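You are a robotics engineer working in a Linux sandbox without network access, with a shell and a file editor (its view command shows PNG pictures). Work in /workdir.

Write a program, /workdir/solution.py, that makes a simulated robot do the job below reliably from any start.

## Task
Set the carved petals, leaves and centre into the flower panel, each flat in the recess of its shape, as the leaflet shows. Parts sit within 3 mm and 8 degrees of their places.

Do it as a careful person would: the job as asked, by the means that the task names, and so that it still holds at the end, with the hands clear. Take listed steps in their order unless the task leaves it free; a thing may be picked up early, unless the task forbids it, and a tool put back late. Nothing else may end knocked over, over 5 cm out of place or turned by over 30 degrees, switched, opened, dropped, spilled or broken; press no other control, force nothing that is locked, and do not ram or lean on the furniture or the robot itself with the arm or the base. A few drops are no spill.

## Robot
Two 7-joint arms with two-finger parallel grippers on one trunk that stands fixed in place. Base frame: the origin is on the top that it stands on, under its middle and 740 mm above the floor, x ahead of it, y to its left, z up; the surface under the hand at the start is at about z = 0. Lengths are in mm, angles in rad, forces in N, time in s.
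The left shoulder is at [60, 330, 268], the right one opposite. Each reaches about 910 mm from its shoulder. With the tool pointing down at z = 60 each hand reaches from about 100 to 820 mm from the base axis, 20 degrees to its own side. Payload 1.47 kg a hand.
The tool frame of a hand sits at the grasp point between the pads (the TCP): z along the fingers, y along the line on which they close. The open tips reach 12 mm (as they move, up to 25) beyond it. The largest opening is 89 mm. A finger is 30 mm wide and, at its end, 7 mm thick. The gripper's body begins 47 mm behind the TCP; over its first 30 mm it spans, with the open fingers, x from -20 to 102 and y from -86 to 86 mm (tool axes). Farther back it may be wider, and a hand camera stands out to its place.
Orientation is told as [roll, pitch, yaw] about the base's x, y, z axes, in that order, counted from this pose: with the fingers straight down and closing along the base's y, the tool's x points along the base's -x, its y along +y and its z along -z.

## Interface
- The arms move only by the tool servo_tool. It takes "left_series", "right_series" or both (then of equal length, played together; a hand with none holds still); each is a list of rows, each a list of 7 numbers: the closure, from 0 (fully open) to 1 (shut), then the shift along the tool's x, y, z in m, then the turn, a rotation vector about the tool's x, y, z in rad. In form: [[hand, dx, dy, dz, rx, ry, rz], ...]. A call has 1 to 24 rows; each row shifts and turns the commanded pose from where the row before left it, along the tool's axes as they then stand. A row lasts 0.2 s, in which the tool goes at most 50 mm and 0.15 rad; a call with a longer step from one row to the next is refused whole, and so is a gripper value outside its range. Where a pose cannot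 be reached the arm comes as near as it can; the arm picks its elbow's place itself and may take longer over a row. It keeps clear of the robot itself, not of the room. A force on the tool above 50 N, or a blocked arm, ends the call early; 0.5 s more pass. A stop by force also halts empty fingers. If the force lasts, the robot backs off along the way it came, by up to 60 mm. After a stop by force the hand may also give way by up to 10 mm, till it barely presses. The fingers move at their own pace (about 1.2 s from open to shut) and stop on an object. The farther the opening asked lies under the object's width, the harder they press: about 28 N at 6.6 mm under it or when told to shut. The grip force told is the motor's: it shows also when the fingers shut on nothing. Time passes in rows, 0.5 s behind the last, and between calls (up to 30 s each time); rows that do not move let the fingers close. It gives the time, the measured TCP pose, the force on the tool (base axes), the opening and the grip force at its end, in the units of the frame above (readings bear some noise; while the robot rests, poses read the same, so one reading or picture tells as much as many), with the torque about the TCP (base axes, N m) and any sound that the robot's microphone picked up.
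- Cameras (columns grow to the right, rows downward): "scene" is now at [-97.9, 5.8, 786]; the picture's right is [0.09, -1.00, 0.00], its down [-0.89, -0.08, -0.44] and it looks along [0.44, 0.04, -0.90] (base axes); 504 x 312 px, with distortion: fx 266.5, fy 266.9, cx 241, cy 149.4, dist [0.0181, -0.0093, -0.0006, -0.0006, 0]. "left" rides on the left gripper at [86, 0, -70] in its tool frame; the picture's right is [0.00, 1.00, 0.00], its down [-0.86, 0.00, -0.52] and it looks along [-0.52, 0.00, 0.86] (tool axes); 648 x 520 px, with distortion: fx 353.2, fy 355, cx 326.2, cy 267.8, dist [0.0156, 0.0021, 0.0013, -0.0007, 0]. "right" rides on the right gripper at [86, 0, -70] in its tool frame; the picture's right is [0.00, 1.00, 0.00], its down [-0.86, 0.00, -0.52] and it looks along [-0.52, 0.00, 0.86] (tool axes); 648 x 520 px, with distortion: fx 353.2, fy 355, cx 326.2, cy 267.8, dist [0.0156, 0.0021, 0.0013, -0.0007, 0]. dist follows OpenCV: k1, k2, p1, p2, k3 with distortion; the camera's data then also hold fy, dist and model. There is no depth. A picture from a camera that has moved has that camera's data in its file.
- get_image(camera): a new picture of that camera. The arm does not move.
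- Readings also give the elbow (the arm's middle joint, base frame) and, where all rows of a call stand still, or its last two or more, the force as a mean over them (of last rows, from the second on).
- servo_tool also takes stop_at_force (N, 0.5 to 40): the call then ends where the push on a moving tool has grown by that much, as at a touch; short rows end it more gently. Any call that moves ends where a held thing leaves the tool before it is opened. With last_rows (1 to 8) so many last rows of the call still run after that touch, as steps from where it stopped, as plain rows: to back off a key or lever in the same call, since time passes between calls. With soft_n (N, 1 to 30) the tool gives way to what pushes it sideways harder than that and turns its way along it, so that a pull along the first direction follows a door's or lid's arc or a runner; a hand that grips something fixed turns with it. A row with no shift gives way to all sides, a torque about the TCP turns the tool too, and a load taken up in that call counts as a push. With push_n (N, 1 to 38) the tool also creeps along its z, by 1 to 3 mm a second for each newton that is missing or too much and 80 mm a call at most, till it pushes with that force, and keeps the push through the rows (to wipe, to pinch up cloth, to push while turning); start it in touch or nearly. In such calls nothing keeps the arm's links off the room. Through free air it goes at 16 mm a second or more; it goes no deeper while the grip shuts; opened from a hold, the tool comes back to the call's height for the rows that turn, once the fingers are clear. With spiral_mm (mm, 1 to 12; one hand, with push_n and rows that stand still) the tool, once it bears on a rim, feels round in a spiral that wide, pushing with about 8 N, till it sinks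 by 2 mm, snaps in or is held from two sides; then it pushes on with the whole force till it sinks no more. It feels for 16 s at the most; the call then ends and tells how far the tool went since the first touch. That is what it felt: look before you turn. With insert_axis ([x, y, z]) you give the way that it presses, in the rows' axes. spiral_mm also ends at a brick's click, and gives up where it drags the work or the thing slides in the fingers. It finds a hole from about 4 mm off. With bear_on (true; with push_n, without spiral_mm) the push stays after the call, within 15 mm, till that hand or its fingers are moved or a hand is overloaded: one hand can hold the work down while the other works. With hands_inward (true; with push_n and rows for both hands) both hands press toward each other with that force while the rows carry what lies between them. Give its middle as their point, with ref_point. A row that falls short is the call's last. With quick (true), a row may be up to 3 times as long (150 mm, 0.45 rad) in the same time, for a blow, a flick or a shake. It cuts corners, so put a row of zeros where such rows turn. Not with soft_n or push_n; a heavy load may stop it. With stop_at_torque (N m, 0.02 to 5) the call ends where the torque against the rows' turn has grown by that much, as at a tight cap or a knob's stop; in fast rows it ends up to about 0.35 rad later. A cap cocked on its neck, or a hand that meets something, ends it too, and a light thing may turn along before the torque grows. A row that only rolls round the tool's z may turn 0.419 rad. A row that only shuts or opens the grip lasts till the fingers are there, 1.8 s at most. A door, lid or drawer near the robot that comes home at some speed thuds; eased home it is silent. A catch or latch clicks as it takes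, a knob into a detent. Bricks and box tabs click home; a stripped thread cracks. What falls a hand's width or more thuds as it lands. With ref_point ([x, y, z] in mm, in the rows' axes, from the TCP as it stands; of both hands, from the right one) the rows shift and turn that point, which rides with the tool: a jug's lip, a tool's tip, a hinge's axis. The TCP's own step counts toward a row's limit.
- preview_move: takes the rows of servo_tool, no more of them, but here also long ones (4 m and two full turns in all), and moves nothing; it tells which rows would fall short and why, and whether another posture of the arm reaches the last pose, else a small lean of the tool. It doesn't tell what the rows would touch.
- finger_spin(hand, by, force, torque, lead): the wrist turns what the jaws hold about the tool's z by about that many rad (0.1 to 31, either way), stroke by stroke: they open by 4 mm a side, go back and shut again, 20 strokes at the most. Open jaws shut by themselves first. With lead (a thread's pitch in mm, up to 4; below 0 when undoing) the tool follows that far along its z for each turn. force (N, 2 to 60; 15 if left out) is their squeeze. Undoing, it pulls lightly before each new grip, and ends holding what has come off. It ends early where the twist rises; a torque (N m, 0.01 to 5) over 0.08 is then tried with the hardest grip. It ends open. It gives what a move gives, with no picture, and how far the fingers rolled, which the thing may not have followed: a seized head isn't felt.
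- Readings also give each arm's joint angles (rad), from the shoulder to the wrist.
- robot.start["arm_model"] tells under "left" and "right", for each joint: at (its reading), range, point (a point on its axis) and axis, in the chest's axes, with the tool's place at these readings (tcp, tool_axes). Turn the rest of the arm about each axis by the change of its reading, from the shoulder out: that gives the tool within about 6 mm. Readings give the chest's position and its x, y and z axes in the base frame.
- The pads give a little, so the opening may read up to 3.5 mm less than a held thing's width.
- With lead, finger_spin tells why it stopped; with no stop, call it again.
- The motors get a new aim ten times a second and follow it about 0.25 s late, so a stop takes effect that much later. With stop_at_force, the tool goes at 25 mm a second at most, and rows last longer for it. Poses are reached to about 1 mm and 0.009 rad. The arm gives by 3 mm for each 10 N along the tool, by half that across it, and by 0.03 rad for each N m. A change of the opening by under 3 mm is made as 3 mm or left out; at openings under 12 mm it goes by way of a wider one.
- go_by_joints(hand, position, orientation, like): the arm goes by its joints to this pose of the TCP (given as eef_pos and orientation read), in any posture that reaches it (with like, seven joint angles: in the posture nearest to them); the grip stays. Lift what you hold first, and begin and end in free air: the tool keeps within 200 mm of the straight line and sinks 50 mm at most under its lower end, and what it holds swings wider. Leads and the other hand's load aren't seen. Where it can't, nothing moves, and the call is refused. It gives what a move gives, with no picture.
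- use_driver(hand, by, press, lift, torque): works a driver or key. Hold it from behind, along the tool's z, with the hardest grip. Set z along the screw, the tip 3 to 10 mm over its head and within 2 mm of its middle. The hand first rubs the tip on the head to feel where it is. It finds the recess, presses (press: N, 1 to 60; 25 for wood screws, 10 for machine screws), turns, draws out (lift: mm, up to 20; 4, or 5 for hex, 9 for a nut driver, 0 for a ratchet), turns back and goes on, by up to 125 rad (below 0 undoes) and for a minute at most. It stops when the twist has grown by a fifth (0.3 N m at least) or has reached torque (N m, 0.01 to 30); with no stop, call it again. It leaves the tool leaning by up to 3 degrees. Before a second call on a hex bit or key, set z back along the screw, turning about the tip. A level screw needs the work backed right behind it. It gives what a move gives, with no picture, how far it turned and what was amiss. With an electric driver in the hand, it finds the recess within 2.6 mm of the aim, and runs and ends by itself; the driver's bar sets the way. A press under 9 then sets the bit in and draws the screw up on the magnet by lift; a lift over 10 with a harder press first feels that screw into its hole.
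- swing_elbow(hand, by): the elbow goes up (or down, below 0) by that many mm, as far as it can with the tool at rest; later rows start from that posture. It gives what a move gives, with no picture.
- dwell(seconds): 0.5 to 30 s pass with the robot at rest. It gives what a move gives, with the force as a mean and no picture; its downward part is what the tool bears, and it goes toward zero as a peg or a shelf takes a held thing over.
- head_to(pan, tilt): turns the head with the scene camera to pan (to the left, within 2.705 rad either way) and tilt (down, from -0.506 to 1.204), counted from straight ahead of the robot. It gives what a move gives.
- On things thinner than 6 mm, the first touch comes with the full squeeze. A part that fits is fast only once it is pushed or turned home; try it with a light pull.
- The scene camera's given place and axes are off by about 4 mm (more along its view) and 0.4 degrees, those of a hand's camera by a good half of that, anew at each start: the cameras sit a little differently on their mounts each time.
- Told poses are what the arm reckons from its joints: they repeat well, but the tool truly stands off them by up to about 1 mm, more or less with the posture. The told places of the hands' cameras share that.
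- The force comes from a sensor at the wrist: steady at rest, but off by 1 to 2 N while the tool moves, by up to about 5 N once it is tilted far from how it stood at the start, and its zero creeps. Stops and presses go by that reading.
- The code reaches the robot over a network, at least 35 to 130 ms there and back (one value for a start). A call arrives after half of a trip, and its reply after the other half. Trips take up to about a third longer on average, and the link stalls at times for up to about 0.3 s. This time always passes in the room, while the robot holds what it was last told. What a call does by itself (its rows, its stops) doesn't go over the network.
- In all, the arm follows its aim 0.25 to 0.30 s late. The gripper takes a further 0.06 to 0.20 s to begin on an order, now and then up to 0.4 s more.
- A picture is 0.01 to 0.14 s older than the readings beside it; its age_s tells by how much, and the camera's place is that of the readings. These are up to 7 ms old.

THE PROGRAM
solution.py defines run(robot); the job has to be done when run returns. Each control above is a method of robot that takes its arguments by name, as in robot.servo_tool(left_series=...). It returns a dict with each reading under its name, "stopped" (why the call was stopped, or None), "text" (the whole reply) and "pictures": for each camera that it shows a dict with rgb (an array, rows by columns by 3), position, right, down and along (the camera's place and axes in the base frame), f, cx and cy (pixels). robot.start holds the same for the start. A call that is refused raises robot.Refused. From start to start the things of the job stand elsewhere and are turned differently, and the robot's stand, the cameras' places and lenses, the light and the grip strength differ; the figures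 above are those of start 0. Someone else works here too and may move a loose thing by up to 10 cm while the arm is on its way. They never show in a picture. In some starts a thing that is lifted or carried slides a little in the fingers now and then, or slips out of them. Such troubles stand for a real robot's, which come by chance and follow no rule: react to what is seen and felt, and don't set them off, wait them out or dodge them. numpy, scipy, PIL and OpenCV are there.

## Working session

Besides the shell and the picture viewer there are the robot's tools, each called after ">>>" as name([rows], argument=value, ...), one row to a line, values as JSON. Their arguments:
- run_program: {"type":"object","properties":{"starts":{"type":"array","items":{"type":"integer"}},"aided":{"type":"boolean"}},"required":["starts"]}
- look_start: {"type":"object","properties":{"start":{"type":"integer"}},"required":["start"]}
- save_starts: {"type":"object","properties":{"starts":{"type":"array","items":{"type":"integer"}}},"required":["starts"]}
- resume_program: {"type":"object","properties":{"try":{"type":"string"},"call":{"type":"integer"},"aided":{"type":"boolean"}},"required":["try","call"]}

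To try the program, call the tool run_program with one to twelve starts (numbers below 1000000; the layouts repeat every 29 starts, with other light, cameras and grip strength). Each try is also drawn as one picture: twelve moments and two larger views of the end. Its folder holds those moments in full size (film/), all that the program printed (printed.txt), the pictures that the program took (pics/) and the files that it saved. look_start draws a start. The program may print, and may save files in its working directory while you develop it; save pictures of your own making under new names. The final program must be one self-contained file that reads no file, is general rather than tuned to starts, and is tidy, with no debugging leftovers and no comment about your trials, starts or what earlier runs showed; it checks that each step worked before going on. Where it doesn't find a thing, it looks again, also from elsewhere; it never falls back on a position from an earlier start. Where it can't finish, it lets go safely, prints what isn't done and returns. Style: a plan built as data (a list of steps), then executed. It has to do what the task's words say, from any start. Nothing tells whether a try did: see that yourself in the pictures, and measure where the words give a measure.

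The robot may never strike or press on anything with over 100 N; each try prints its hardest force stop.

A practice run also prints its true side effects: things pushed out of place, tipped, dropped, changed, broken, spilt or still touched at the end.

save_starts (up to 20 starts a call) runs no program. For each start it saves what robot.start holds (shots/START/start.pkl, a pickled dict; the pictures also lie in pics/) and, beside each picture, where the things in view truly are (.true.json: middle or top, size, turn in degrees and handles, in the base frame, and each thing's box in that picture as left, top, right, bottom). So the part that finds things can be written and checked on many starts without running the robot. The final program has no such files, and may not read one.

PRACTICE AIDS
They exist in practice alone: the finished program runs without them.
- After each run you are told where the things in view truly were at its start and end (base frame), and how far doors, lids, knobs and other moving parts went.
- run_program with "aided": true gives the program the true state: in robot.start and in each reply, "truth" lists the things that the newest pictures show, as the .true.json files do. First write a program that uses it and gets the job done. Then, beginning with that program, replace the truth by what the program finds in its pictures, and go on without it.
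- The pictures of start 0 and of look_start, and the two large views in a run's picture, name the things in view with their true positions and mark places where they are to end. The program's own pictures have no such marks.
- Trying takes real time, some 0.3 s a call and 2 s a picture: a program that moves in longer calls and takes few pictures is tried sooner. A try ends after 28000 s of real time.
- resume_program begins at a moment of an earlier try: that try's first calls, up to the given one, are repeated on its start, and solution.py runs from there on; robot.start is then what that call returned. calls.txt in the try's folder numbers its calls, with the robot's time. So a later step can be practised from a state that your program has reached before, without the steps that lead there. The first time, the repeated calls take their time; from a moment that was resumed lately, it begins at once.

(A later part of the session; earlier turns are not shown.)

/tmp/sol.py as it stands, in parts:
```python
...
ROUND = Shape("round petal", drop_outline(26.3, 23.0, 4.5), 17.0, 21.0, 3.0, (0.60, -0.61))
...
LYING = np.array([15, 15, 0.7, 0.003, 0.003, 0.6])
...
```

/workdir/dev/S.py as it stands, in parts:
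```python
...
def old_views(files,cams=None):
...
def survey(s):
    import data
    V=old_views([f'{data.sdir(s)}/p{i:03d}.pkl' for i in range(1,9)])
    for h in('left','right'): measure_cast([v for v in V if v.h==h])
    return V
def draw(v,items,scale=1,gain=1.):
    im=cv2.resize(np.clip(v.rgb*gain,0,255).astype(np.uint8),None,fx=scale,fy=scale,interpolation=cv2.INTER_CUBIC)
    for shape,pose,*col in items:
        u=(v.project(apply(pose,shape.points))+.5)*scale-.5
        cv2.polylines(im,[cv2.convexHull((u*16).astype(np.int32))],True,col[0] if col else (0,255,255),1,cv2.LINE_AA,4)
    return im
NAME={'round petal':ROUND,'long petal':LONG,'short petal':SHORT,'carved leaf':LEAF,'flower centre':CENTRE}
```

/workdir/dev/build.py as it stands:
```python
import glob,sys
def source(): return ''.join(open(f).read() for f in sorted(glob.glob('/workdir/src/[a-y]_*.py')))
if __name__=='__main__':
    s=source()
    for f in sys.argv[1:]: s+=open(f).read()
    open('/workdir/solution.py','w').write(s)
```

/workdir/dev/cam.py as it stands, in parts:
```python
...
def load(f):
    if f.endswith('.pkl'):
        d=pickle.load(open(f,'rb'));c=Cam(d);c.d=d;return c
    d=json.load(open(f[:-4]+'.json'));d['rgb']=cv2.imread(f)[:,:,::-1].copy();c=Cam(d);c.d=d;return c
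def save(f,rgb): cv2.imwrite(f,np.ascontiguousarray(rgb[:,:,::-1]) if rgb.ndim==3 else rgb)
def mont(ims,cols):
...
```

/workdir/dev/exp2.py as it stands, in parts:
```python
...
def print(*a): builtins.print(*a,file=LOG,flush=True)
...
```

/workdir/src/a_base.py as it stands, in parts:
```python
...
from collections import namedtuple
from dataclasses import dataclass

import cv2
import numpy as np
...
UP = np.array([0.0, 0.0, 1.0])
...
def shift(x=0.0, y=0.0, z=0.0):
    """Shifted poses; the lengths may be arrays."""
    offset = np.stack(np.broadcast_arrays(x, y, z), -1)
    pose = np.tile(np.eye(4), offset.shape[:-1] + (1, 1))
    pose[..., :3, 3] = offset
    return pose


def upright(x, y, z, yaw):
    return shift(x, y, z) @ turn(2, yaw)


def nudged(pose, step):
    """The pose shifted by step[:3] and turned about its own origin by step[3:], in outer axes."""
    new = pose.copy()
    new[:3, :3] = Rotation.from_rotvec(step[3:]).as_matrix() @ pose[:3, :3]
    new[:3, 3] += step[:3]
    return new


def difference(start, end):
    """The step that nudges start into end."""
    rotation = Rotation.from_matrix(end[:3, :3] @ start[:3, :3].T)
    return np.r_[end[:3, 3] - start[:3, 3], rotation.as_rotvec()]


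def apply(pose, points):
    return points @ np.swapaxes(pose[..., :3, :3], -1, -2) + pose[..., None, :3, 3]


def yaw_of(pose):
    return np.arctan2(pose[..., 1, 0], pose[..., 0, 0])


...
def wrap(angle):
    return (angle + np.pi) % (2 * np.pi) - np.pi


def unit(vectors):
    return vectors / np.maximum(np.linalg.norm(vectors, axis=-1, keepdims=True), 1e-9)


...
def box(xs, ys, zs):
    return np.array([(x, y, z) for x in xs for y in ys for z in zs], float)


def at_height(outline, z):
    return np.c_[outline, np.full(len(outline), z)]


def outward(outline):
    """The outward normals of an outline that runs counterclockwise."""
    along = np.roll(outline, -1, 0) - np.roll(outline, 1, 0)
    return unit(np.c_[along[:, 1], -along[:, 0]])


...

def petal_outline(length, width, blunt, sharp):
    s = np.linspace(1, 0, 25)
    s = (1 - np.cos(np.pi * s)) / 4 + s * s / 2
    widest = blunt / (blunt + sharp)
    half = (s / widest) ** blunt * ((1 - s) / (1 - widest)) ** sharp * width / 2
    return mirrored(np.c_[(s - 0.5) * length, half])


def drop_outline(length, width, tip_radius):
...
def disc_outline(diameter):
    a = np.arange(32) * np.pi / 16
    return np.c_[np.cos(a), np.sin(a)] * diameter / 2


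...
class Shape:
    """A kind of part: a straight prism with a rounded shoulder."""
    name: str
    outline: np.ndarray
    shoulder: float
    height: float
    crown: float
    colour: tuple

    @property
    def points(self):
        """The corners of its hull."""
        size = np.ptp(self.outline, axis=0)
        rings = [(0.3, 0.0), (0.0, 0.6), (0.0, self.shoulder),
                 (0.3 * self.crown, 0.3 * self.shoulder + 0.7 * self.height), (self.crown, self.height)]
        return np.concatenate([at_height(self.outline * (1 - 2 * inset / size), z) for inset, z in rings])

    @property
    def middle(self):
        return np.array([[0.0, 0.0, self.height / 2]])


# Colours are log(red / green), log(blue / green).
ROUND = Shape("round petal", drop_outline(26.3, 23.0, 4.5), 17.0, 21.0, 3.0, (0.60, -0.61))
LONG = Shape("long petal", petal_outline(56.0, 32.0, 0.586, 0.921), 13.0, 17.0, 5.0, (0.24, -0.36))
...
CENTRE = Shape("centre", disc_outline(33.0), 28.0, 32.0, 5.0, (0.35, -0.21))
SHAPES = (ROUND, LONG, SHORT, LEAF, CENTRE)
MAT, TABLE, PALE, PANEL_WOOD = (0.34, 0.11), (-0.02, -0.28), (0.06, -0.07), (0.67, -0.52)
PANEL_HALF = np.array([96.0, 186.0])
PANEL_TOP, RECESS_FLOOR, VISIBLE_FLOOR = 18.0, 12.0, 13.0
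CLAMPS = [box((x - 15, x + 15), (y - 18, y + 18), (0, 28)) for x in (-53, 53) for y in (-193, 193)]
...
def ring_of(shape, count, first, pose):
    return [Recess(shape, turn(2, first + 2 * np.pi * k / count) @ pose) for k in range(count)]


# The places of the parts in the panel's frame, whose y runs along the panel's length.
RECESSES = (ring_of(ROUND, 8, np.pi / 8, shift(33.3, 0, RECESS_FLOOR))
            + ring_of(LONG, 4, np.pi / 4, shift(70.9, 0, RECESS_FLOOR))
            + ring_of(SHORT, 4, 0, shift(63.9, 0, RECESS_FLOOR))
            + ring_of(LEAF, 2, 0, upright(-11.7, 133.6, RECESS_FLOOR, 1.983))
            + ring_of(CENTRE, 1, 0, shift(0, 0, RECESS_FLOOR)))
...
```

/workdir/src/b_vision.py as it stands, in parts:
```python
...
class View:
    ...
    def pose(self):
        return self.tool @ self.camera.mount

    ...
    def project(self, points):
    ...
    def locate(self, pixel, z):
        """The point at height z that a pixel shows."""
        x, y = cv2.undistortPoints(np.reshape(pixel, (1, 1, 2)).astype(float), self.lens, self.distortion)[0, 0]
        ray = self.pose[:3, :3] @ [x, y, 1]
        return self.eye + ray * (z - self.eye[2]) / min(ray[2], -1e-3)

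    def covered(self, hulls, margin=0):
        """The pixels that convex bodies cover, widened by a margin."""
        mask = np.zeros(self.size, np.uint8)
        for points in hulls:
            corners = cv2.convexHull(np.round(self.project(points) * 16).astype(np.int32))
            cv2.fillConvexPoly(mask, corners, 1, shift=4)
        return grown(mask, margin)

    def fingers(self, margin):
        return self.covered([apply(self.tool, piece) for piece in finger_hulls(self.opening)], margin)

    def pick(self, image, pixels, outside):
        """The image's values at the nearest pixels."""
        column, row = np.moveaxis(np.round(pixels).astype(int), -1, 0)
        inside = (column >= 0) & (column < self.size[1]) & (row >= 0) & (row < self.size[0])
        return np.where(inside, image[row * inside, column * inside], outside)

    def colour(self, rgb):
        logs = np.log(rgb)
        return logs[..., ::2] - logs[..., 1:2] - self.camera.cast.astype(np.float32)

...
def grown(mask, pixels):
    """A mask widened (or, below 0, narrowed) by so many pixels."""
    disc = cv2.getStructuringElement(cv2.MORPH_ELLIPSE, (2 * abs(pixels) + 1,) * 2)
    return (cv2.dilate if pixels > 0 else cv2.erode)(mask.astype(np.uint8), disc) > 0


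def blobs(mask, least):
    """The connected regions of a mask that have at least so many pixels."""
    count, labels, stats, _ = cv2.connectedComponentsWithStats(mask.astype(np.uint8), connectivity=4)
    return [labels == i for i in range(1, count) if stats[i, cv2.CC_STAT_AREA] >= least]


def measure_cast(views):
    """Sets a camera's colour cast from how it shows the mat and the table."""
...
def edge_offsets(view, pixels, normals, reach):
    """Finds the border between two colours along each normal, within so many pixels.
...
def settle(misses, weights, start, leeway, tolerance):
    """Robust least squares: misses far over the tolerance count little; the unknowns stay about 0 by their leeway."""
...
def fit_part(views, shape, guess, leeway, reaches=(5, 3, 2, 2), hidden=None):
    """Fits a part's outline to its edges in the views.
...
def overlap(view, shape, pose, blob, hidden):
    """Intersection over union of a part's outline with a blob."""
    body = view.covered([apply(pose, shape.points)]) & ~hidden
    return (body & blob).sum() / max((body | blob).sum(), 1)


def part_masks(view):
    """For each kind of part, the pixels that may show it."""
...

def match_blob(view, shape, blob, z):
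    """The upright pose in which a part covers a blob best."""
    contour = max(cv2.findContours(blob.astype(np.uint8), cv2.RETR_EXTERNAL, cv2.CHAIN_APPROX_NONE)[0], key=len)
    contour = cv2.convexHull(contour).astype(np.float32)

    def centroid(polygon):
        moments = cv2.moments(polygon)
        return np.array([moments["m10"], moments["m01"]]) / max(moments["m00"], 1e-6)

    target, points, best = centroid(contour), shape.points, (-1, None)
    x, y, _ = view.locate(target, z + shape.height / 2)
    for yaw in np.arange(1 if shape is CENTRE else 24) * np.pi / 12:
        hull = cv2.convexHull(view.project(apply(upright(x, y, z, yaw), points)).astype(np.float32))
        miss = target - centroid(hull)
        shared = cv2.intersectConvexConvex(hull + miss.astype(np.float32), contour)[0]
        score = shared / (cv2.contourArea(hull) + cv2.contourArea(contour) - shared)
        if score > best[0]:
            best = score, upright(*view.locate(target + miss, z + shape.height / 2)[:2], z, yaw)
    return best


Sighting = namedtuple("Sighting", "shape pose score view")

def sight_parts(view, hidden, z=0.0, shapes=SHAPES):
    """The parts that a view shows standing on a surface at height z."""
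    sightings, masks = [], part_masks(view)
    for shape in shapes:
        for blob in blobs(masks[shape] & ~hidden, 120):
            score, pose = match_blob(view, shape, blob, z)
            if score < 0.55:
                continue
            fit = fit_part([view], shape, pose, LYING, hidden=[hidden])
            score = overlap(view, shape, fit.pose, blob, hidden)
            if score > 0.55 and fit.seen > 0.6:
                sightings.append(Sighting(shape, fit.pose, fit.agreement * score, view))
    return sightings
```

```bash
cd /workdir; python - <<'E'
s=open('src/a_base.py').read()
a=s.index('ROUND = Shape(');b=s.index('SHAPES = (')
s=s[:a]+'''ROUND = Shape("round petal", drop_outline(26.5, 23.1, 5.4), 16.5, 20.6, 3.5, (0.60, -0.61))
LONG = Shape("long petal", petal_outline(56.7, 32.2), 12.9, 16.2, 6.0, (0.24, -0.36))
SHORT = Shape("short petal", petal_outline(42.6, 32.2), 12.9, 16.2, 5.6, (0.35, -0.92))
LEAF = Shape("leaf", petal_outline(68.8, 36.2), 12.7, 16.2, 5.8, (-0.10, -0.63))
CENTRE = Shape("centre", disc_outline(33.3), 27.5, 31.2, 5.5, (0.35, -0.21))
'''+s[b:]
s=s.replace("def petal_outline(length, width, blunt, sharp):\n    s = np.linspace(1, 0, 25)","def petal_outline(length, width, blunt=0.6, sharp=0.975):\n    s = np.linspace(1, 0, 25)")
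s=s.replace("    @property\n    def points(self):","    @cached_property\n    def points(self):").replace("from dataclasses import dataclass\n","from dataclasses import dataclass\nfrom functools import cached_property\n")
open('src/a_base.py','w').write(s)
E
cat > src/c_panel.py <<'E'


# ---------------------------------------------------------------- finding the panel

def panel_hulls(panel):
    slab = box((-PANEL_HALF[0], PANEL_HALF[0]), (-PANEL_HALF[1], PANEL_HALF[1]), (0, PANEL_TOP))
    return [apply(panel, piece) for piece in [slab] + CLAMPS]


def locate_panel(views):
    """The panel's rough pose, from the patch of its colour and size in a top view; None if there is none."""
    cell = 3.0
    grid = np.stack(np.meshgrid(np.arange(0, 800, cell), np.arange(-800, 800, cell), [PANEL_TOP], indexing="ij"), -1)
    grid = grid[:, :, 0]
    votes = np.zeros(grid.shape[:2])
    for view in views:
        unlike = view.unlike(PANEL_WOOD, MAT, TABLE, PALE)
        wooden = np.where(unlike[0] < np.minimum(unlike[1:].min(0), 0.3), 1.0, -1.0)
        votes += view.pick(wooden * ~view.fingers(12), view.project(grid), 0)
    solid = grown(grown(ndimage.binary_fill_holes(votes > 0), -8), 8)
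    best, least = None, 30.0
    for blob in blobs(solid, 3000):
        corners = cv2.boxPoints(cv2.minAreaRect(grid[blob][:, :2].astype(np.float32)))
        short, long = sorted([corners[1] - corners[0], corners[2] - corners[1]], key=np.linalg.norm)
        misfit = abs(np.linalg.norm([short, long], axis=1) - 2 * PANEL_HALF).max()
        if misfit < least:
            best, least = upright(*corners.mean(0), 0, np.arctan(-long[0] / long[1])), misfit
    return best


def recess_edges(view, panel, recesses, hidden, reach):
    """Where a view shows the borders of the recesses' pale floors.

    Gives points in the panel's frame, the normals there, the pixels found and their weights.
    """
    rims = np.concatenate([apply(recess.pose, at_height(recess.shape.outline, 0)) for recess in recesses])
    normals = np.concatenate([at_height(outward(recess.shape.outline), 0) @ recess.pose[:3, :3].T
                              for recess in recesses])
    rims += RECESS_PLAY * normals
    wall_in_sight = ((apply(panel, rims) - view.eye) * (normals @ panel[:3, :3].T)).sum(1) > 0
    rims[:, 2] = np.where(wall_in_sight, VISIBLE_FLOOR, PANEL_TOP)
    pixels = view.project(apply(panel, rims))
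    along = unit(view.project(apply(panel, rims + 0.1 * np.cross(UP, normals))) - pixels)
    normals = np.c_[-along[:, 1], along[:, 0]]
    offsets, clear, colours = edge_offsets(view, pixels, normals, reach)
    paler = colours[:, 0] < PANEL_WOOD[0] - 0.1
    return rims, normals, pixels + normals * offsets[:, None], clear * paler * ~view.pick(hidden, pixels, True)


def fit_panel(views, guess):
    """Fits the panel's pose and the cameras' mounts to the empty recesses.

    Gives the pose and the share of the borders in sight that agree with it.
    """
    cameras = list(dict.fromkeys(view.camera for view in views))
    hidden = [view.fingers(12) for view in views]
    leeway = np.r_[10, 10, 0.05, np.tile([4, 4, 4, 0.008, 0.008, 0.008], len(cameras)), np.full(3 * len(views), 0.1)]

    def placed(x):
        for camera, step in zip(cameras, x[3:3 + 6 * len(cameras)].reshape(-1, 6)):
            camera.mount = nudged(camera.told_mount, step)
        return nudged(guess, [x[0], x[1], 0, 0, 0, x[2]])

    def misses(x):
        panel, sways = placed(x), x[-3 * len(views):].reshape(-1, 3)
        return np.concatenate([((view.project(apply(panel, rims) + sway) - found) * normals).sum(1)
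                               for view, sway, (rims, normals, found, _) in zip(views, sways, edges)])

    x = np.zeros(len(leeway))
    for reach in (8, 6, 4, 3, 2, 2):
        panel, sways = placed(x), x[-3 * len(views):].reshape(-1, 3)
        edges = [recess_edges(view, shift(*sway) @ panel, RECESSES, mask, reach)
                 for view, sway, mask in zip(views, sways, hidden)]
        weights = np.concatenate([edge[-1] for edge in edges])
        x = settle(misses, 0.1 * weights, x, leeway, 0.3 * reach)
    agreement = np.mean(abs(misses(x))[weights > 0.2] < 0.7) if (weights > 0.2).sum() > 300 else 0.0
    return placed(x), agreement
E
sed -i 's/^PANEL_TOP, RECESS_FLOOR, VISIBLE_FLOOR = 18.0, 12.0, 13.0/PANEL_TOP, RECESS_FLOOR, VISIBLE_FLOOR, RECESS_PLAY = 18.0, 12.0, 13.0, 0.2/' src/a_base.py
cat > dev/b3.py <<'E'
from S import *
TT=pickle.load(open('truth.pkl','rb'))
out={}
for s in range(29):
    V=survey(s);t=time.time();p=locate_panel(V)
    if p is None: print(s,'no panel');continue
    W=[v for v in V if abs(v.project(p[:3,3])-[324,230]).max()<330]
    q,a=fit_panel(W,p);t1=time.time()-t
    out[s]=(q,[(v.camera.mount,v.camera.cast) for v in (V[0],V[1])])
    print(s,p[:2,3],'%.3f'%yaw_of(p),q[:2,3],'%.4f a%.2f'%(yaw_of(q),a),len(W),difference(V[0].camera.told_mount,V[0].camera.mount)[:3],difference(V[1].camera.told_mount,V[1].camera.mount)[:3],V[0].camera.cast,V[1].camera.cast,'%.1fs'%t1)
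pickle.dump(out,open('panels.pkl','wb'))
E
cd dev; python b3.py
```

```text
0 [273.   1.] 0.000 [272.72   0.59] 0.0012 a0.73 4 [0.17 0.32 0.64] [-4.54 -0.15  2.52] [-0.01  0.01] [0.   0.01] 0.9s
1 [ 322.11 -146.05] 0.014 [ 326.21 -148.55] 0.0007 a0.75 6 [ 0.77  1.63 -3.95] [-0.13 -1.21 -4.49] [-0.01  0.02] [-0.04  0.07] 1.2s
2 [323.22 -49.99] 0.011 [325.89 -50.16] 0.0058 a0.76 4 [-1.84  0.56 -2.58] [-0.05 -0.53 -0.31] [ 0.02 -0.02] [ 0.   -0.04] 0.8s
3 [322.5 -50. ] 0.000 [322.71 -52.16] 0.0005 a0.78 4 [ 2.17  2.32 -5.39] [-1.77 -2.    3.06] [-0.01 -0.02] [-0.01 -0.03] 0.8s
4 [325.5   1. ] 0.000 [324.41   1.56] -0.0003 a0.76 4 [-0.25  0.86  0.74] [ 2.35 -1.   -3.06] [ 0.04 -0.06] [-0.02 -0.02] 0.8s
5 [321.51 -52.88] -0.011 [323.15 -51.93] 0.0028 a0.77 4 [-0.46 -1.01  0.73] [-0.3   0.86 -0.53] [ 0.04 -0.02] [ 0.04 -0.03] 0.8s
6 [325.5 -53. ] 0.000 [325.02 -52.56] 0.0032 a0.74 4 [ 0.36 -0.04 -1.77] [-0.77  0.09  2.22] [ 0.09 -0.05] [ 0.05 -0.03] 0.8s
7 [322.5 -53. ] 0.000 [324.4  -50.94] -0.0003 a0.75 4 [-1.28  1.05  3.38] [ 0.03 -1.42 -1.69] [-0.01  0.03] [-0.03  0.03] 0.8s
8 [324. -50.] 0.000 [324.46 -49.89] 0.0012 a0.77 4 [-0.71 -1.12 -0.18] [-0.21  1.14 -1.06] [-0.03  0.03] [ 0.03 -0.03] 0.8s
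9 [ 327.  -153.5] 0.000 [ 325.2  -150.22] -0.0001 a0.77 6 [ 2.17 -0.07 -4.41] [ 1.37 -0.36 -3.75] [ 0.03 -0.02] [ 0.05 -0.03] 1.2s
10 [271.5  -0.5] 0.000 [273.59  -0.06] 0.0007 a0.76 4 [ 0.58  1.57 -4.15] [ 0.15 -1.55 -1.82] [ 0.02 -0.04] [-0.03  0.03] 0.8s
11 [ 273. -200.] 0.000 [ 274.17 -199.65] 0.0016 a0.80 6 [-0.29 -1.24 -0.38] [-1.66  1.28 -0.38] [ 0.04 -0.01] [-0.02  0.04] 1.1s
12 [327.84   1.12] -0.012 [325.97   0.02] 0.0031 a0.73 4 [ 2.03  0.23 -0.32] [-2.83 -0.02  4.32] [-0.01  0.02] [-0.04  0.05] 0.8s
13 [325.5 -48.5] 0.000 [324.37 -50.27] -0.0018 a0.78 4 [ 4.15  1.93 -2.37] [-2.26 -1.47  3.94] [0. 0.] [ 0.06 -0.03] 1.0s
14 [325.5  -0.5] 0.000 [327.22  -0.75] 0.0057 a0.72 4 [-2.   -0.18  2.61] [-1.81  0.16  0.04] [ 0.01 -0.04] [ 0.01 -0.01] 0.8s
15 [ 325.5 -152. ] 0.000 [ 324.59 -150.8 ] 0.0036 a0.78 6 [ 1.19  0.56 -1.58] [ 3.   -0.67 -0.89] [-0.02  0.03] [-0.02  0.02] 1.3s
16 [ 325.5 -149. ] 0.000 [ 325.22 -150.15] 0.0022 a0.79 6 [ 0.31  0.79 -2.27] [-3.24 -0.56  2.91] [0.01 0.01] [-0.04  0.02] 1.2s
17 [ 325.5 -153.5] 0.000 [ 325.07 -151.3 ] -0.0016 a0.79 6 [ 0.7  -1.89  2.53] [-1.62  1.57  1.11] [-0.09  0.06] [-0.04  0.05] 1.2s
18 [ 324.  -150.5] 0.000 [ 323.25 -150.07] 0.0013 a0.81 6 [ 3.84  0.91 -4.44] [ 0.9  -0.98  2.64] [0.03 0.  ] [0.01 0.02] 1.3s
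19 [324.17 -48.41] -0.016 [325.19 -51.01] 0.0028 a0.66 4 [ 1.85  2.02 -3.49] [-2.69 -1.58  1.82] [0.   0.03] [-0.    0.04] 0.8s
20 [321. -53.] 0.000 [322.47 -52.41] 0.0034 a0.77 4 [ 2.38 -0.61 -3.14] [ 0.1   0.47 -2.89] [ 0.05 -0.01] [0.   0.03] 0.9s
21 [322.5  -0.5] 0.000 [325.56  -0.2 ] 0.0001 a0.78 4 [-2.19  0.26  1.19] [-1.17 -0.3  -0.4 ] [-0.04 -0.01] [-0.   -0.03] 0.8s
22 [321. -50.] 0.000 [322.93 -49.38] -0.0013 a0.74 4 [-0.   -0.73 -0.22] [ 2.13  0.73 -6.  ] [ 0.04 -0.04] [ 0.03 -0.03] 0.9s
23 [ 324.  -150.5] 0.000 [ 323.83 -150.08] -0.0009 a0.84 6 [ 1.89  0.69 -2.74] [ 1.62 -0.65 -3.12] [0.01 0.01] [-0.03  0.01] 1.2s
24 [325.5 -51.5] 0.000 [324.97 -50.88] 0.0004 a0.80 4 [-2.19  0.72  1.03] [ 0.65 -0.79 -0.52] [-0.   -0.04] [ 0.02 -0.03] 0.9s
25 [274.5 -54.5] 0.000 [273.69 -52.14] 0.0032 a0.76 4 [-0.67  0.46  4.82] [ 3.9  -0.85 -5.41] [-0.    0.01] [0.01 0.01] 0.8s
26 [325.5 -50. ] 0.000 [326.26 -49.7 ] -0.0031 a0.79 4 [ 1.19 -0.69 -1.87] [-1.67  0.64  2.07] [0.03 0.  ] [0.01 0.01] 0.8s
27 [327. -50.] 0.000 [325.37 -50.22] -0.0001 a0.74 4 [ 1.1   1.52 -0.53] [ 0.53 -1.43  1.6 ] [0.02 0.01] [0.01 0.02] 0.9s
28 [328.5 -50. ] 0.000 [325.65 -50.26] 0.0038 a0.75 4 [ 0.38  0.57 -0.33] [-0.8  -0.6   2.74] [-0.01  0.01] [ 0.   -0.01] 0.9s
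```

```bash
cd /workdir/dev; cat > b4.py <<'E'
from S import *
V=old_views([f'../runs/004_start0/p{i:03d}.pkl' for i in (1,3,4,5,6,7,8)]);measure_cast(V)
for v in V: print(v.eye,end=' ')
q,a=fit_panel(V,upright(273,0,0,0));print(q[:2,3],yaw_of(q),a,difference(V[0].camera.told_mount,V[0].camera.mount))
names='play floor rR lR sR fx fy fa farplay'.split();g0=np.array([.2,13,33.3,70.9,63.9,-11.7,133.6,1.983,0])
def rec(g): return (ring_of(ROUND,8,np.pi/8,shift(g[2],0,12))+ring_of(LONG,4,np.pi/4,shift(g[3],0,12))+ring_of(SHORT,4,0,shift(g[4],0,12))+ring_of(LEAF,2,0,upright(g[5],g[6],12,g[7]))+ring_of(CENTRE,1,0,shift(0,0,12)))
cam=V[0].camera;m0=cam.mount.copy();lee=np.r_[1,3,1,1,1,2,2,.05,1,5,5,.02,4,4,4,.01,.01,.01,np.full(3*len(V),.3)]
def geo(x):
    g=g0+x[:9];cam.mount=nudged(m0,x[12:18]);return g,nudged(q,[x[9],x[10],0,0,0,x[11]])
def misses(x):
    g,p=geo(x);R=rec(g)
    rims=np.concatenate([apply(r.pose,at_height(r.shape.outline,0)) for r in R]);N=np.concatenate([at_height(outward(r.shape.outline),0)@r.pose[:3,:3].T for r in R])
    out=[]
    for i,(v,(r0,n,f,w)) in enumerate(zip(V,E)):
        far=r0[:,2]<17.9;P=rims+N*(g[0]+g[8]*far)[:,None];P[:,2]=np.where(far,g[1],18)
        out.append(((v.project(apply(p,P)+x[18+3*i:21+3*i])-f)*n).sum(1))
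    return np.concatenate(out)
x=np.zeros(len(lee))
for reach in(3,3,2,2):
    g,p=geo(x);sol.RECESS_PLAY,sol.VISIBLE_FLOOR=g[:2]
    E=[recess_edges(v,shift(*x[18+3*i:21+3*i])@p,rec(g),v.fingers(12),reach) for i,v in enumerate(V)];w=np.concatenate([e[-1] for e in E])
    x=settle(misses,w,x,lee,.3*reach);m=misses(x);print(np.mean(w>.2),np.median(abs(m[w>.2])),np.mean(abs(m[w>.2])<.7))
g,p=geo(x);print(dict(zip(names,g.round(3).tolist())),p[:2,3],yaw_of(p),difference(cam.told_mount,cam.mount)*[1,1,1,1e3,1e3,1e3],x[18:])
ims=[];m=m.reshape(len(V),-1)
for i in (2,4):
    v=V[i];im=draw(v,[],2);r0,n,f,w=E[i]
    for a,b,e,o in zip(f,n,m[i],w):
        if o>.2: cv2.line(im,tuple(((a*2+.5)*16).astype(int)),tuple((((a+b*e*5)*2+.5)*16).astype(int)),(0,255,255),1,cv2.LINE_AA,4)
    ims.append(im[150:850,250:1050])
save('o.png',mont(ims,2))
E
python b4.py
```

```text
[163.9  30.2 330.9] [244.    0.2 221.3] [214.4   0.1 160.6] [262.3  -0.5 235. ] [263.   71.1 194.5] [263.4 -70.  194.4] [269.3  86.  199.4] [273.14   0.37] 0.0012508828555101205 0.8279780564263323 [ 1.45  0.84  3.13  0.   -0.01  0.  ]
0.9171428571428571 0.24174484656982764 0.9170560747663551
0.91625 0.23569062457324888 0.9239914246735529
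0.9164285714285715 0.21492465647276437 0.9458300857365549
0.91625 0.213274513674752 0.9450399532254921
{'play': 0.243, 'floor': 12.28, 'rR': 33.369, 'lR': 71.545, 'sR': 64.455, 'fx': -11.873, 'fy': 134.316, 'fa': 1.988, 'farplay': 0.125} [273.28   0.3 ] 0.0013854643287570894 [ 1.73  0.93  2.46  0.73 -6.36  1.91] [ 0.22  0.06 -0.35 -0.3  -0.01 -0.19  0.08  0.32  0.11  0.02 -0.02  0.25  0.17 -0.16  0.06 -0.07 -0.06  0.14 -0.12 -0.12 -0.01]
```

View /workdir/dev/o.png

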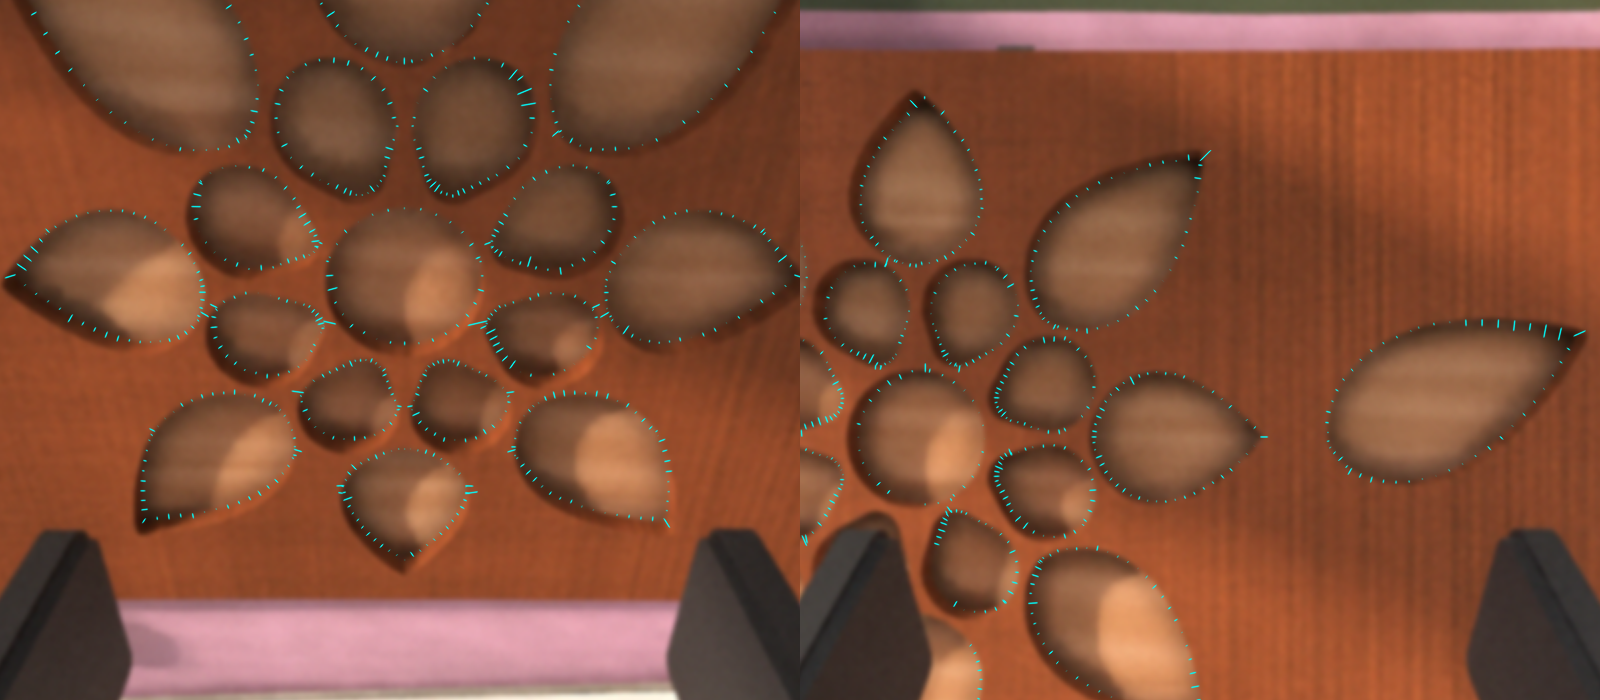

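```bash
cd /workdir; python - <<'E'
s=open('src/a_base.py').read()
s=s.replace("PANEL_TOP, RECESS_FLOOR, VISIBLE_FLOOR, RECESS_PLAY = 18.0, 12.0, 13.0, 0.2","PANEL_TOP, RECESS_FLOOR, RECESS_PLAY = 18.0, 12.2, 0.3")
s=s.replace("shift(33.3, 0","shift(33.4, 0").replace("shift(70.9, 0","shift(71.5, 0").replace("shift(63.9, 0","shift(64.4, 0").replace("upright(-11.7, 133.6, RECESS_FLOOR, 1.983)","upright(-11.9, 134.3, RECESS_FLOOR, 1.988)")
open('src/a_base.py','w').write(s)
s=open('src/c_panel.py').read().replace("VISIBLE_FLOOR","RECESS_FLOOR");open('src/c_panel.py','w').write(s)
E
cd dev; python b3.py | awk '{for(i=1;i<=NF;i++) if($i ~ /^a0/) printf "%s ",$i}'; cat > b5.py <<'E'
from S import *
TT=pickle.load(open('truth.pkl','rb'));PP=pickle.load(open('panels.pkl','rb'))
def loaded(s):
    V=survey(s);q,c=PP[s]
    for v,(m,_) in zip(V[:2],c): v.camera.mount=m
    return V,q
if __name__=='__main__':
  allS={}
  for s in range(29):
    V,q=loaded(s);t=time.time();S=[]
    for i,v in enumerate(V): S+=[(x.shape.name,x.pose,x.score,i) for x in sight_parts(v,v.fingers(8)|v.covered(panel_hulls(q),3))]
    allS[s]=S;T=[t for t in TT[s] if t['name'] in NAME]
    used=set();msg=[];n=[]
    for t in T:
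        m=[j for j,x in enumerate(S) if x[0]==NAME[t['name']].name and np.hypot(*(x[1][:2,3]-t['centre'][:2]))<10];used|=set(m)
        b=max([S[j][2] for j in m],default=0);n.append(len(m))
        if b<.72: msg.append('WEAK %s %s %.2f'%(t['name'][:5],t['centre'][:2],b))
    for j,x in enumerate(S):
        if j not in used and x[2]>.5: msg.append('+%s(%d,%d)%.2f/%d'%(x[0][:2],*x[1][:2,3],x[2],x[3]))
    print(s,len(T),min(n),' '.join(msg)[:400])
  pickle.dump(allS,open('sight.pkl','wb'))
E
time python b5.py
```

```text
a0.76 a0.80 a0.81 a0.80 a0.81 a0.80 a0.77 a0.79 a0.80 a0.82 a0.80 a0.85 a0.77 a0.82 a0.79 a0.84 a0.83 a0.83 a0.85 a0.69 a0.80 a0.84 a0.80 a0.87 a0.82 a0.79 a0.84 a0.77 a0.78 0 16 2 WEAK round [291.0, -273.0] 0.53 +le(357,-262)0.82/1 +ce(541,-245)0.91/1 +le(129,-71)0.83/3 +ce(542,-243)0.77/4 +le(356,-263)0.83/5 +le(129,-71)0.83/6 +le(357,-263)0.74/6 +ce(541,-244)0.92/6 +le(356,-263)0.81/7 +ce(540,-245)0.86/7
1 18 2 WEAK round [458.0, -205.0] 0.57 +le(164,-88)0.93/3 +le(162,-99)0.61/5 +le(164,-87)0.96/6
2 17 2 WEAK round [465.0, -227.0] 0.67 WEAK round [458.0, -274.0] 0.65 WEAK round [510.0, -317.0] 0.69 WEAK round [316.0, -270.0] 0.57 +le(471,-143)0.84/1 +ce(163,-24)0.90/3 +le(473,-143)0.81/4 +le(472,-142)0.83/6 +ce(164,-23)0.91/6 +le(473,-143)0.81/7
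3 16 2 WEAK round [301.0, -366.0] 0.71 WEAK round [228.0, -355.0] 0.69 +le(455,111)0.76/0 +le(440,-319)0.81/1 +le(456,111)0.76/2 +le(456,111)0.77/3 +le(456,111)0.78/4 +le(440,-318)0.85/5 +lo(301,251)0.55/6 +le(440,-320)0.79/7 +le(456,111)0.80/7
4 17 2 WEAK round [297.0, -333.0] 0.55 WEAK round [249.0, -233.0] 0.71 +lo(196,101)0.61/2 +le(142,-224)0.91/3 +ce(173,7)0.87/3 +le(142,-223)0.94/5 +le(142,-223)0.94/6 +ce(173,7)0.90/6
5 17 2 WEAK round [440.0, -250.0] 0.69 WEAK round [247.0, -287.0] 0.62 +le(413,-309)0.84/1 +ce(325,-256)0.83/6 +le(413,-310)0.80/7 +ce(325,-257)0.85/7
6 19 2 
7 21 2 WEAK round [288.0, -367.0] 0.69 WEAK round [322.0, -279.0] 0.70 +ro(387,-706)0.57/1 +ce(336,152)0.88/3 +ce(336,153)0.91/4 +ce(336,153)0.84/6 +ce(336,153)0.86/7
8 17 2 WEAK round [302.0, -365.0] 0.52 +ro(387,-705)0.62/1 +le(146,-69)0.93/3 +ce(181,59)0.87/3 +le(147,-68)0.86/6 +ce(181,60)0.88/6
9 17 1 WEAK round [435.0, -420.0] 0.59 WEAK round [291.0, -475.0] 0.71 +le(485,-347)0.81/1 +ce(348,-423)0.83/1 +ro(280,-806)0.67/5 +ro(336,-806)0.60/5 +ro(391,-806)0.54/5 +le(486,-346)0.80/5 +ce(348,-422)0.76/5 +ce(348,-422)0.73/6
10 19 2 WEAK round [226.0, -288.0] 0.54
11 19 1 WEAK round [309.0, -490.0] 0.51
12 19 2 +lo(1117,-261)0.62/4
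13 16 2 +le(388,-373)0.87/1 +le(102,44)0.88/3 +ce(469,-9)0.81/3 +ce(469,-9)0.81/4 +le(388,-374)0.82/5 +le(104,44)0.90/6 +le(388,-375)0.82/6 +ce(469,-9)0.82/6 +ce(468,-9)0.81/7
14 16 2 WEAK round [500.0, -167.0] 0.61 WEAK round [267.0, -319.0] 0.59 +le(477,109)0.82/0 +ce(431,-261)0.83/1 +le(478,113)0.85/2 +le(476,112)0.79/3 +ce(433,-261)0.84/3 +le(465,-57)0.81/4 +le(476,113)0.82/4 +ce(434,-262)0.84/4 +le(464,-57)0.79/6 +le(465,-58)0.81/7 +le(476,112)0.80/7 +ce(432,-262)0.81/7
15 16 2 WEAK round [238.0, -377.0] 0.61 +ce(458,-327)0.84/1 +le(173,-249)0.66/3 +le(461,7)0.81/3 +le(461,8)0.80/4 +ro(281,-809)0.60/5 +ro(336,-810)0.61/5 +le(174,-248)0.95/5 +ce(309,-807)0.51/5 +ce(459,-327)0.85/5 +le(174,-247)0.75/6 +le(462,7)0.83/6 +le(462,7)0.80/7 +ce(459,-328)0.82/7
16 19 1 WEAK round [235.0, -426.0] 0.58 WEAK round [337.0, -472.0] 0.70 +ro(281,-806)0.53/5 +ro(335,-808)0.51/5
17 18 1 WEAK round [294.0, -433.0] 0.61 WEAK round [242.0, -381.0] 0.63 +ce(367,157)0.87/0 +ce(367,157)0.81/2 +ce(368,158)0.81/3 +ce(368,158)0.83/4 +ro(279,-808)0.68/5 +ro(335,-810)0.63/5 +ce(368,155)0.82/6 +ce(368,156)0.84/7
18 16 2 WEAK round [245.0, -442.0] 0.56 WEAK round [276.0, -390.0] 0.62 +le(499,-322)0.73/1 +ce(351,-396)0.87/1 +le(183,-25)0.74/3 +le(500,-325)0.85/4 +ro(279,-807)0.67/5 +ro(335,-807)0.62/5 +le(500,-322)0.80/5 +ce(351,-396)0.83/5 +le(184,-25)0.78/6 +ce(352,-397)0.81/6 +le(500,-324)0.74/7
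19 19 2 WEAK round [441.0, -294.0] 0.55 WEAK round [335.0, -368.0] 0.66 +ro(390,-705)0.54/1
20 18 2 WEAK round [477.0, -303.0] 0.63 +ro(386,-705)0.53/1 +ce(368,-307)0.85/1 +ce(369,-307)0.84/5 +ce(369,-307)0.85/7
21 16 2 WEAK round [333.0, -293.0] 0.58 WEAK round [505.0, -307.0] 0.71 +le(463,81)0.83/0 +le(460,-110)0.83/1 +le(464,83)0.80/3 +ce(489,10)0.86/3 +le(464,83)0.82/4 +le(461,-112)0.81/4 +ce(489,11)0.85/4 +le(461,-111)0.82/5 +le(461,-111)0.82/6 +ce(489,11)0.85/6 +lo(427,280)0.52/7 +le(464,82)0.81/7 +le(460,-112)0.81/7 +ce(489,10)0.84/7
22 17 2 +ro(385,-702)0.64/1 +lo(572,215)0.64/3 +ce(154,71)0.88/3 +le(460,-46)0.80/4 +le(459,-46)0.84/6 +ce(155,71)0.91/6 +le(459,-46)0.84/7
23 16 2 +le(431,-388)0.85/1 +ce(462,-184)0.89/1 +le(287,185)0.79/2 +le(287,186)0.78/3 +ce(462,-185)0.85/4 +ro(332,-806)0.55/5 +le(431,-389)0.83/5 +le(288,185)0.79/6 +le(431,-389)0.86/6 +ce(462,-185)0.85/6 +le(431,-389)0.83/7 +ce(462,-184)0.84/7
24 17 2 +ro(388,-707)0.52/1 +le(468,-142)0.84/1 +ce(485,-11)0.81/3 +le(468,-142)0.78/4 +ce(484,-11)0.81/4 +le(468,-142)0.80/6 +ce(485,-12)0.81/6 +lo(510,305)0.57/7 +le(467,-142)0.79/7 +ce(484,-12)0.82/7
25 19 2 WEAK round [362.0, -320.0] 0.68 WEAK round [168.0, -284.0] 0.62
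26 17 2 +sh(1052,-122)0.56/1 +le(412,-276)0.84/1 +ce(458,-211)0.86/1 +ce(459,-211)0.84/3 +ce(459,-212)0.83/4 +ce(458,-211)0.83/6 +le(412,-277)0.84/7 +ce(458,-212)0.82/7
27 16 2 WEAK round [225.0, -291.0] 0.59 +le(452,93)0.85/0 +ce(379,217)0.83/0 +ce(380,217)0.80/2 +le(118,-153)0.84/3 +le(453,93)0.83/3 +ce(380,217)0.79/3 +le(454,94)0.83/4 +ce(380,218)0.80/4 +le(119,-153)0.94/5 +le(118,-153)0.97/6 +ce(380,217)0.83/6 +le(453,94)0.86/7 +ce(380,217)0.86/7
28 16 2 WEAK round [297.0, -310.0] 0.57 WEAK round [369.0, -365.0] 0.54 WEAK round [485.0, -306.0] 0.62 +ro(390,-706)0.51/1 +le(483,-230)0.80/1 +le(154,105)0.76/2 +le(154,106)0.92/3 +ce(441,10)0.84/3 +le(484,-231)0.78/4 +ce(442,10)0.86/4 +le(154,106)0.96/6 +le(483,-231)0.85/6 +ce(441,10)0.85/6 +le(484,-231)0.78/7 +ce(441,10)0.86/7
real	1m15.527s
user	1m16.872s
sys	0m2.182s
```

```bash
cd /workdir/dev; cat > b6.py <<'E'
from S import *
from b5 import loaded
A=pickle.load(open('sight.pkl','rb'));ims=[]
for s,p in((0,(291,-273)),(8,(302,-365)),(11,(309,-490)),(28,(369,-365))):
    V,q=loaded(s)
    for n,pose,sc,i in A[s]:
        if n==ROUND.name and np.hypot(*(pose[:2,3]-p))<10:
            v=V[i];u=v.project(pose[:3,3]+[0,0,10]);im=draw(v,[(ROUND,pose)],5);m=cv2.resize(part_masks(v)[ROUND].astype(np.uint8)*255,None,fx=5,fy=5,interpolation=0)
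            ims+=[cv2.getRectSubPix(im,(240,240),tuple(u*5)),cv2.getRectSubPix(m,(240,240),tuple(u*5))]
            f=fit_part([v],ROUND,pose,LYING);print(s,i,'%.2f %.2f'%(sc,f.agreement),v.colour(v.rgb[int(u[1]),int(u[0])]))
save('o.png',mont(ims[:24],6))
E
python b6.py
```

```text
0 5 0.52 0.70 [ 0.6  -0.62]
0 6 0.53 0.72 [ 0.62 -0.58]
0 7 0.53 0.65 [ 0.61 -0.5 ]
8 5 0.52 0.66 [ 0.63 -0.69]
8 6 0.52 0.77 [ 0.57 -0.57]
11 5 0.51 0.71 [ 0.59 -0.61]
28 1 0.54 0.71 [ 0.62 -0.58]
28 5 0.50 0.64 [ 0.62 -0.62]
28 6 0.54 0.73 [ 0.62 -0.51]
28 7 0.54 0.68 [ 0.62 -0.52]
```

View /workdir/dev/o.png

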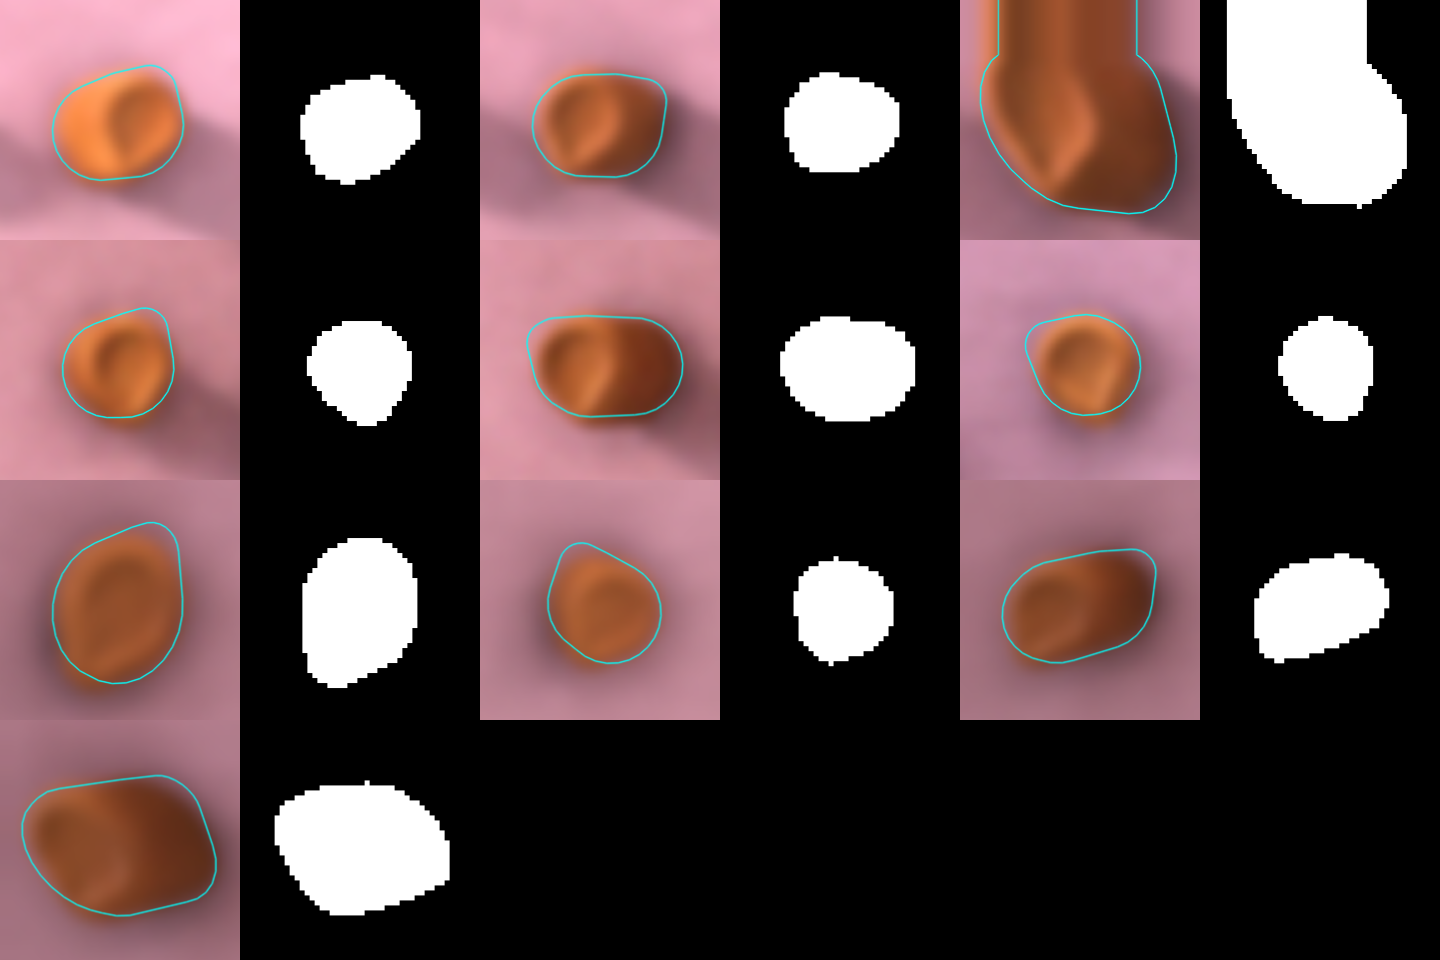

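```bash
cd /workdir; python - <<'E'
s=open('src/b_vision.py').read()
a=s.index('def match_blob');b=s.index('Sighting = ')
s=s[:a]+'''def standard_form(pixels):
    """The convex hull of pixels, centred and scaled to an area of 1000, with its former middle and area."""
    hull = cv2.convexHull(pixels.astype(np.float32))
    moments = cv2.moments(hull)
    area = max(moments["m00"], 1e-6)
    middle = np.array([moments["m10"], moments["m01"]]) / area
    return ((hull - middle) * np.sqrt(1000 / area)).astype(np.float32), middle, area


def match_blob(view, shape, blob, z):
    """Upright poses in which a part would look like a blob, the likeliest first."""
    form, middle, area = standard_form(cv2.findNonZero(grown(blob, 1).astype(np.uint8)))
    x, y, _ = view.locate(middle, z + shape.height / 2)
    scores, poses = [], []
    for yaw in np.arange(1 if shape is CENTRE else 24) * np.pi / 12:
        own_form, own_middle, own_area = standard_form(view.project(apply(upright(x, y, z, yaw), shape.points)))
        scores.append(cv2.intersectConvexConvex(form, own_form)[0] * (0.55 < area / own_area < 1.7))
        poses.append(upright(*view.locate(2 * middle - own_middle, z + shape.height / 2)[:2], z, yaw))
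    scores = np.array(scores)
    peaks = np.flatnonzero((scores >= np.roll(scores, 1)) & (scores >= np.roll(scores, -1)) & (scores > 780))
    return [poses[i] for i in peaks[np.argsort(-scores[peaks])][:3]]


'''+s[b:]
a=s.index('            score, pose = match_blob');b=s.index('    return sightings')
s=s[:a]+'''            fits = [fit_part([view], shape, pose, LYING, hidden=[hidden]) for pose in match_blob(view, shape, blob, z)]
            scores = [fit.agreement * overlap(view, shape, fit.pose, grown(blob, 1), hidden) * (fit.seen > 0.6)
                      for fit in fits]
            if max(scores, default=0) > 0.5:
                sightings.append(Sighting(shape, fits[np.argmax(scores)].pose, max(scores), view))
'''+s[b:]
open('src/b_vision.py','w').write(s)
s=open('dev/b5.py').read()
s=s.replace("if j not in used and x[2]>.5:","if j not in used and x[2]>.6 and not (x[0][:2] in('le','ce') and sum(y[0]==x[0] and gap(y[1],x[1])<10 for y in S)>1):")
s=s.replace("        if b<.72:","        if m and t['name']!='flower centre':\n            e=abs(wrap(yaw_of(S[max(m,key=lambda j:S[j][2])][1])-np.radians(t['yaw'])))\n            if e>.2: msg.append('YAW %s %s %.2f'%(t['name'][:5],t['centre'][:2],e))\n        if b<.78:")
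s=s.replace("    print(s,len(T)","    if msg: print(s,len(T)")
open('dev/b5.py','w').write(s)
E
cd dev; time python b5.py
```

```text
2 17 2 +ro(389,-706)0.61/1
6 19 2 YAW round [489.0, -429.0] 0.27 YAW round [187.0, -265.0] 0.85
7 21 2 +ro(386,-705)0.63/1
9 17 1 +ro(280,-806)0.68/5 +ro(334,-806)0.64/5
12 19 2 YAW round [324.0, -198.0] 0.20 YAW round [180.0, -97.0] 0.28 +lo(1117,-261)0.63/4
15 16 2 +ro(281,-809)0.63/5 +ro(337,-809)0.67/5
17 18 2 +ro(278,-809)0.72/5 +ro(335,-810)0.65/5
18 16 2 +ro(278,-807)0.67/5 +ro(334,-806)0.70/5
19 19 2 +ro(389,-704)0.61/1
20 18 2 +ro(385,-705)0.65/1
22 17 2 +ro(385,-702)0.60/1
25 19 2 +ro(388,-707)0.62/1
27 16 2 +ro(387,-704)0.64/1
28 16 2 +ro(388,-706)0.68/1
real	2m4.100s
user	2m5.306s
sys	0m0.804s
```

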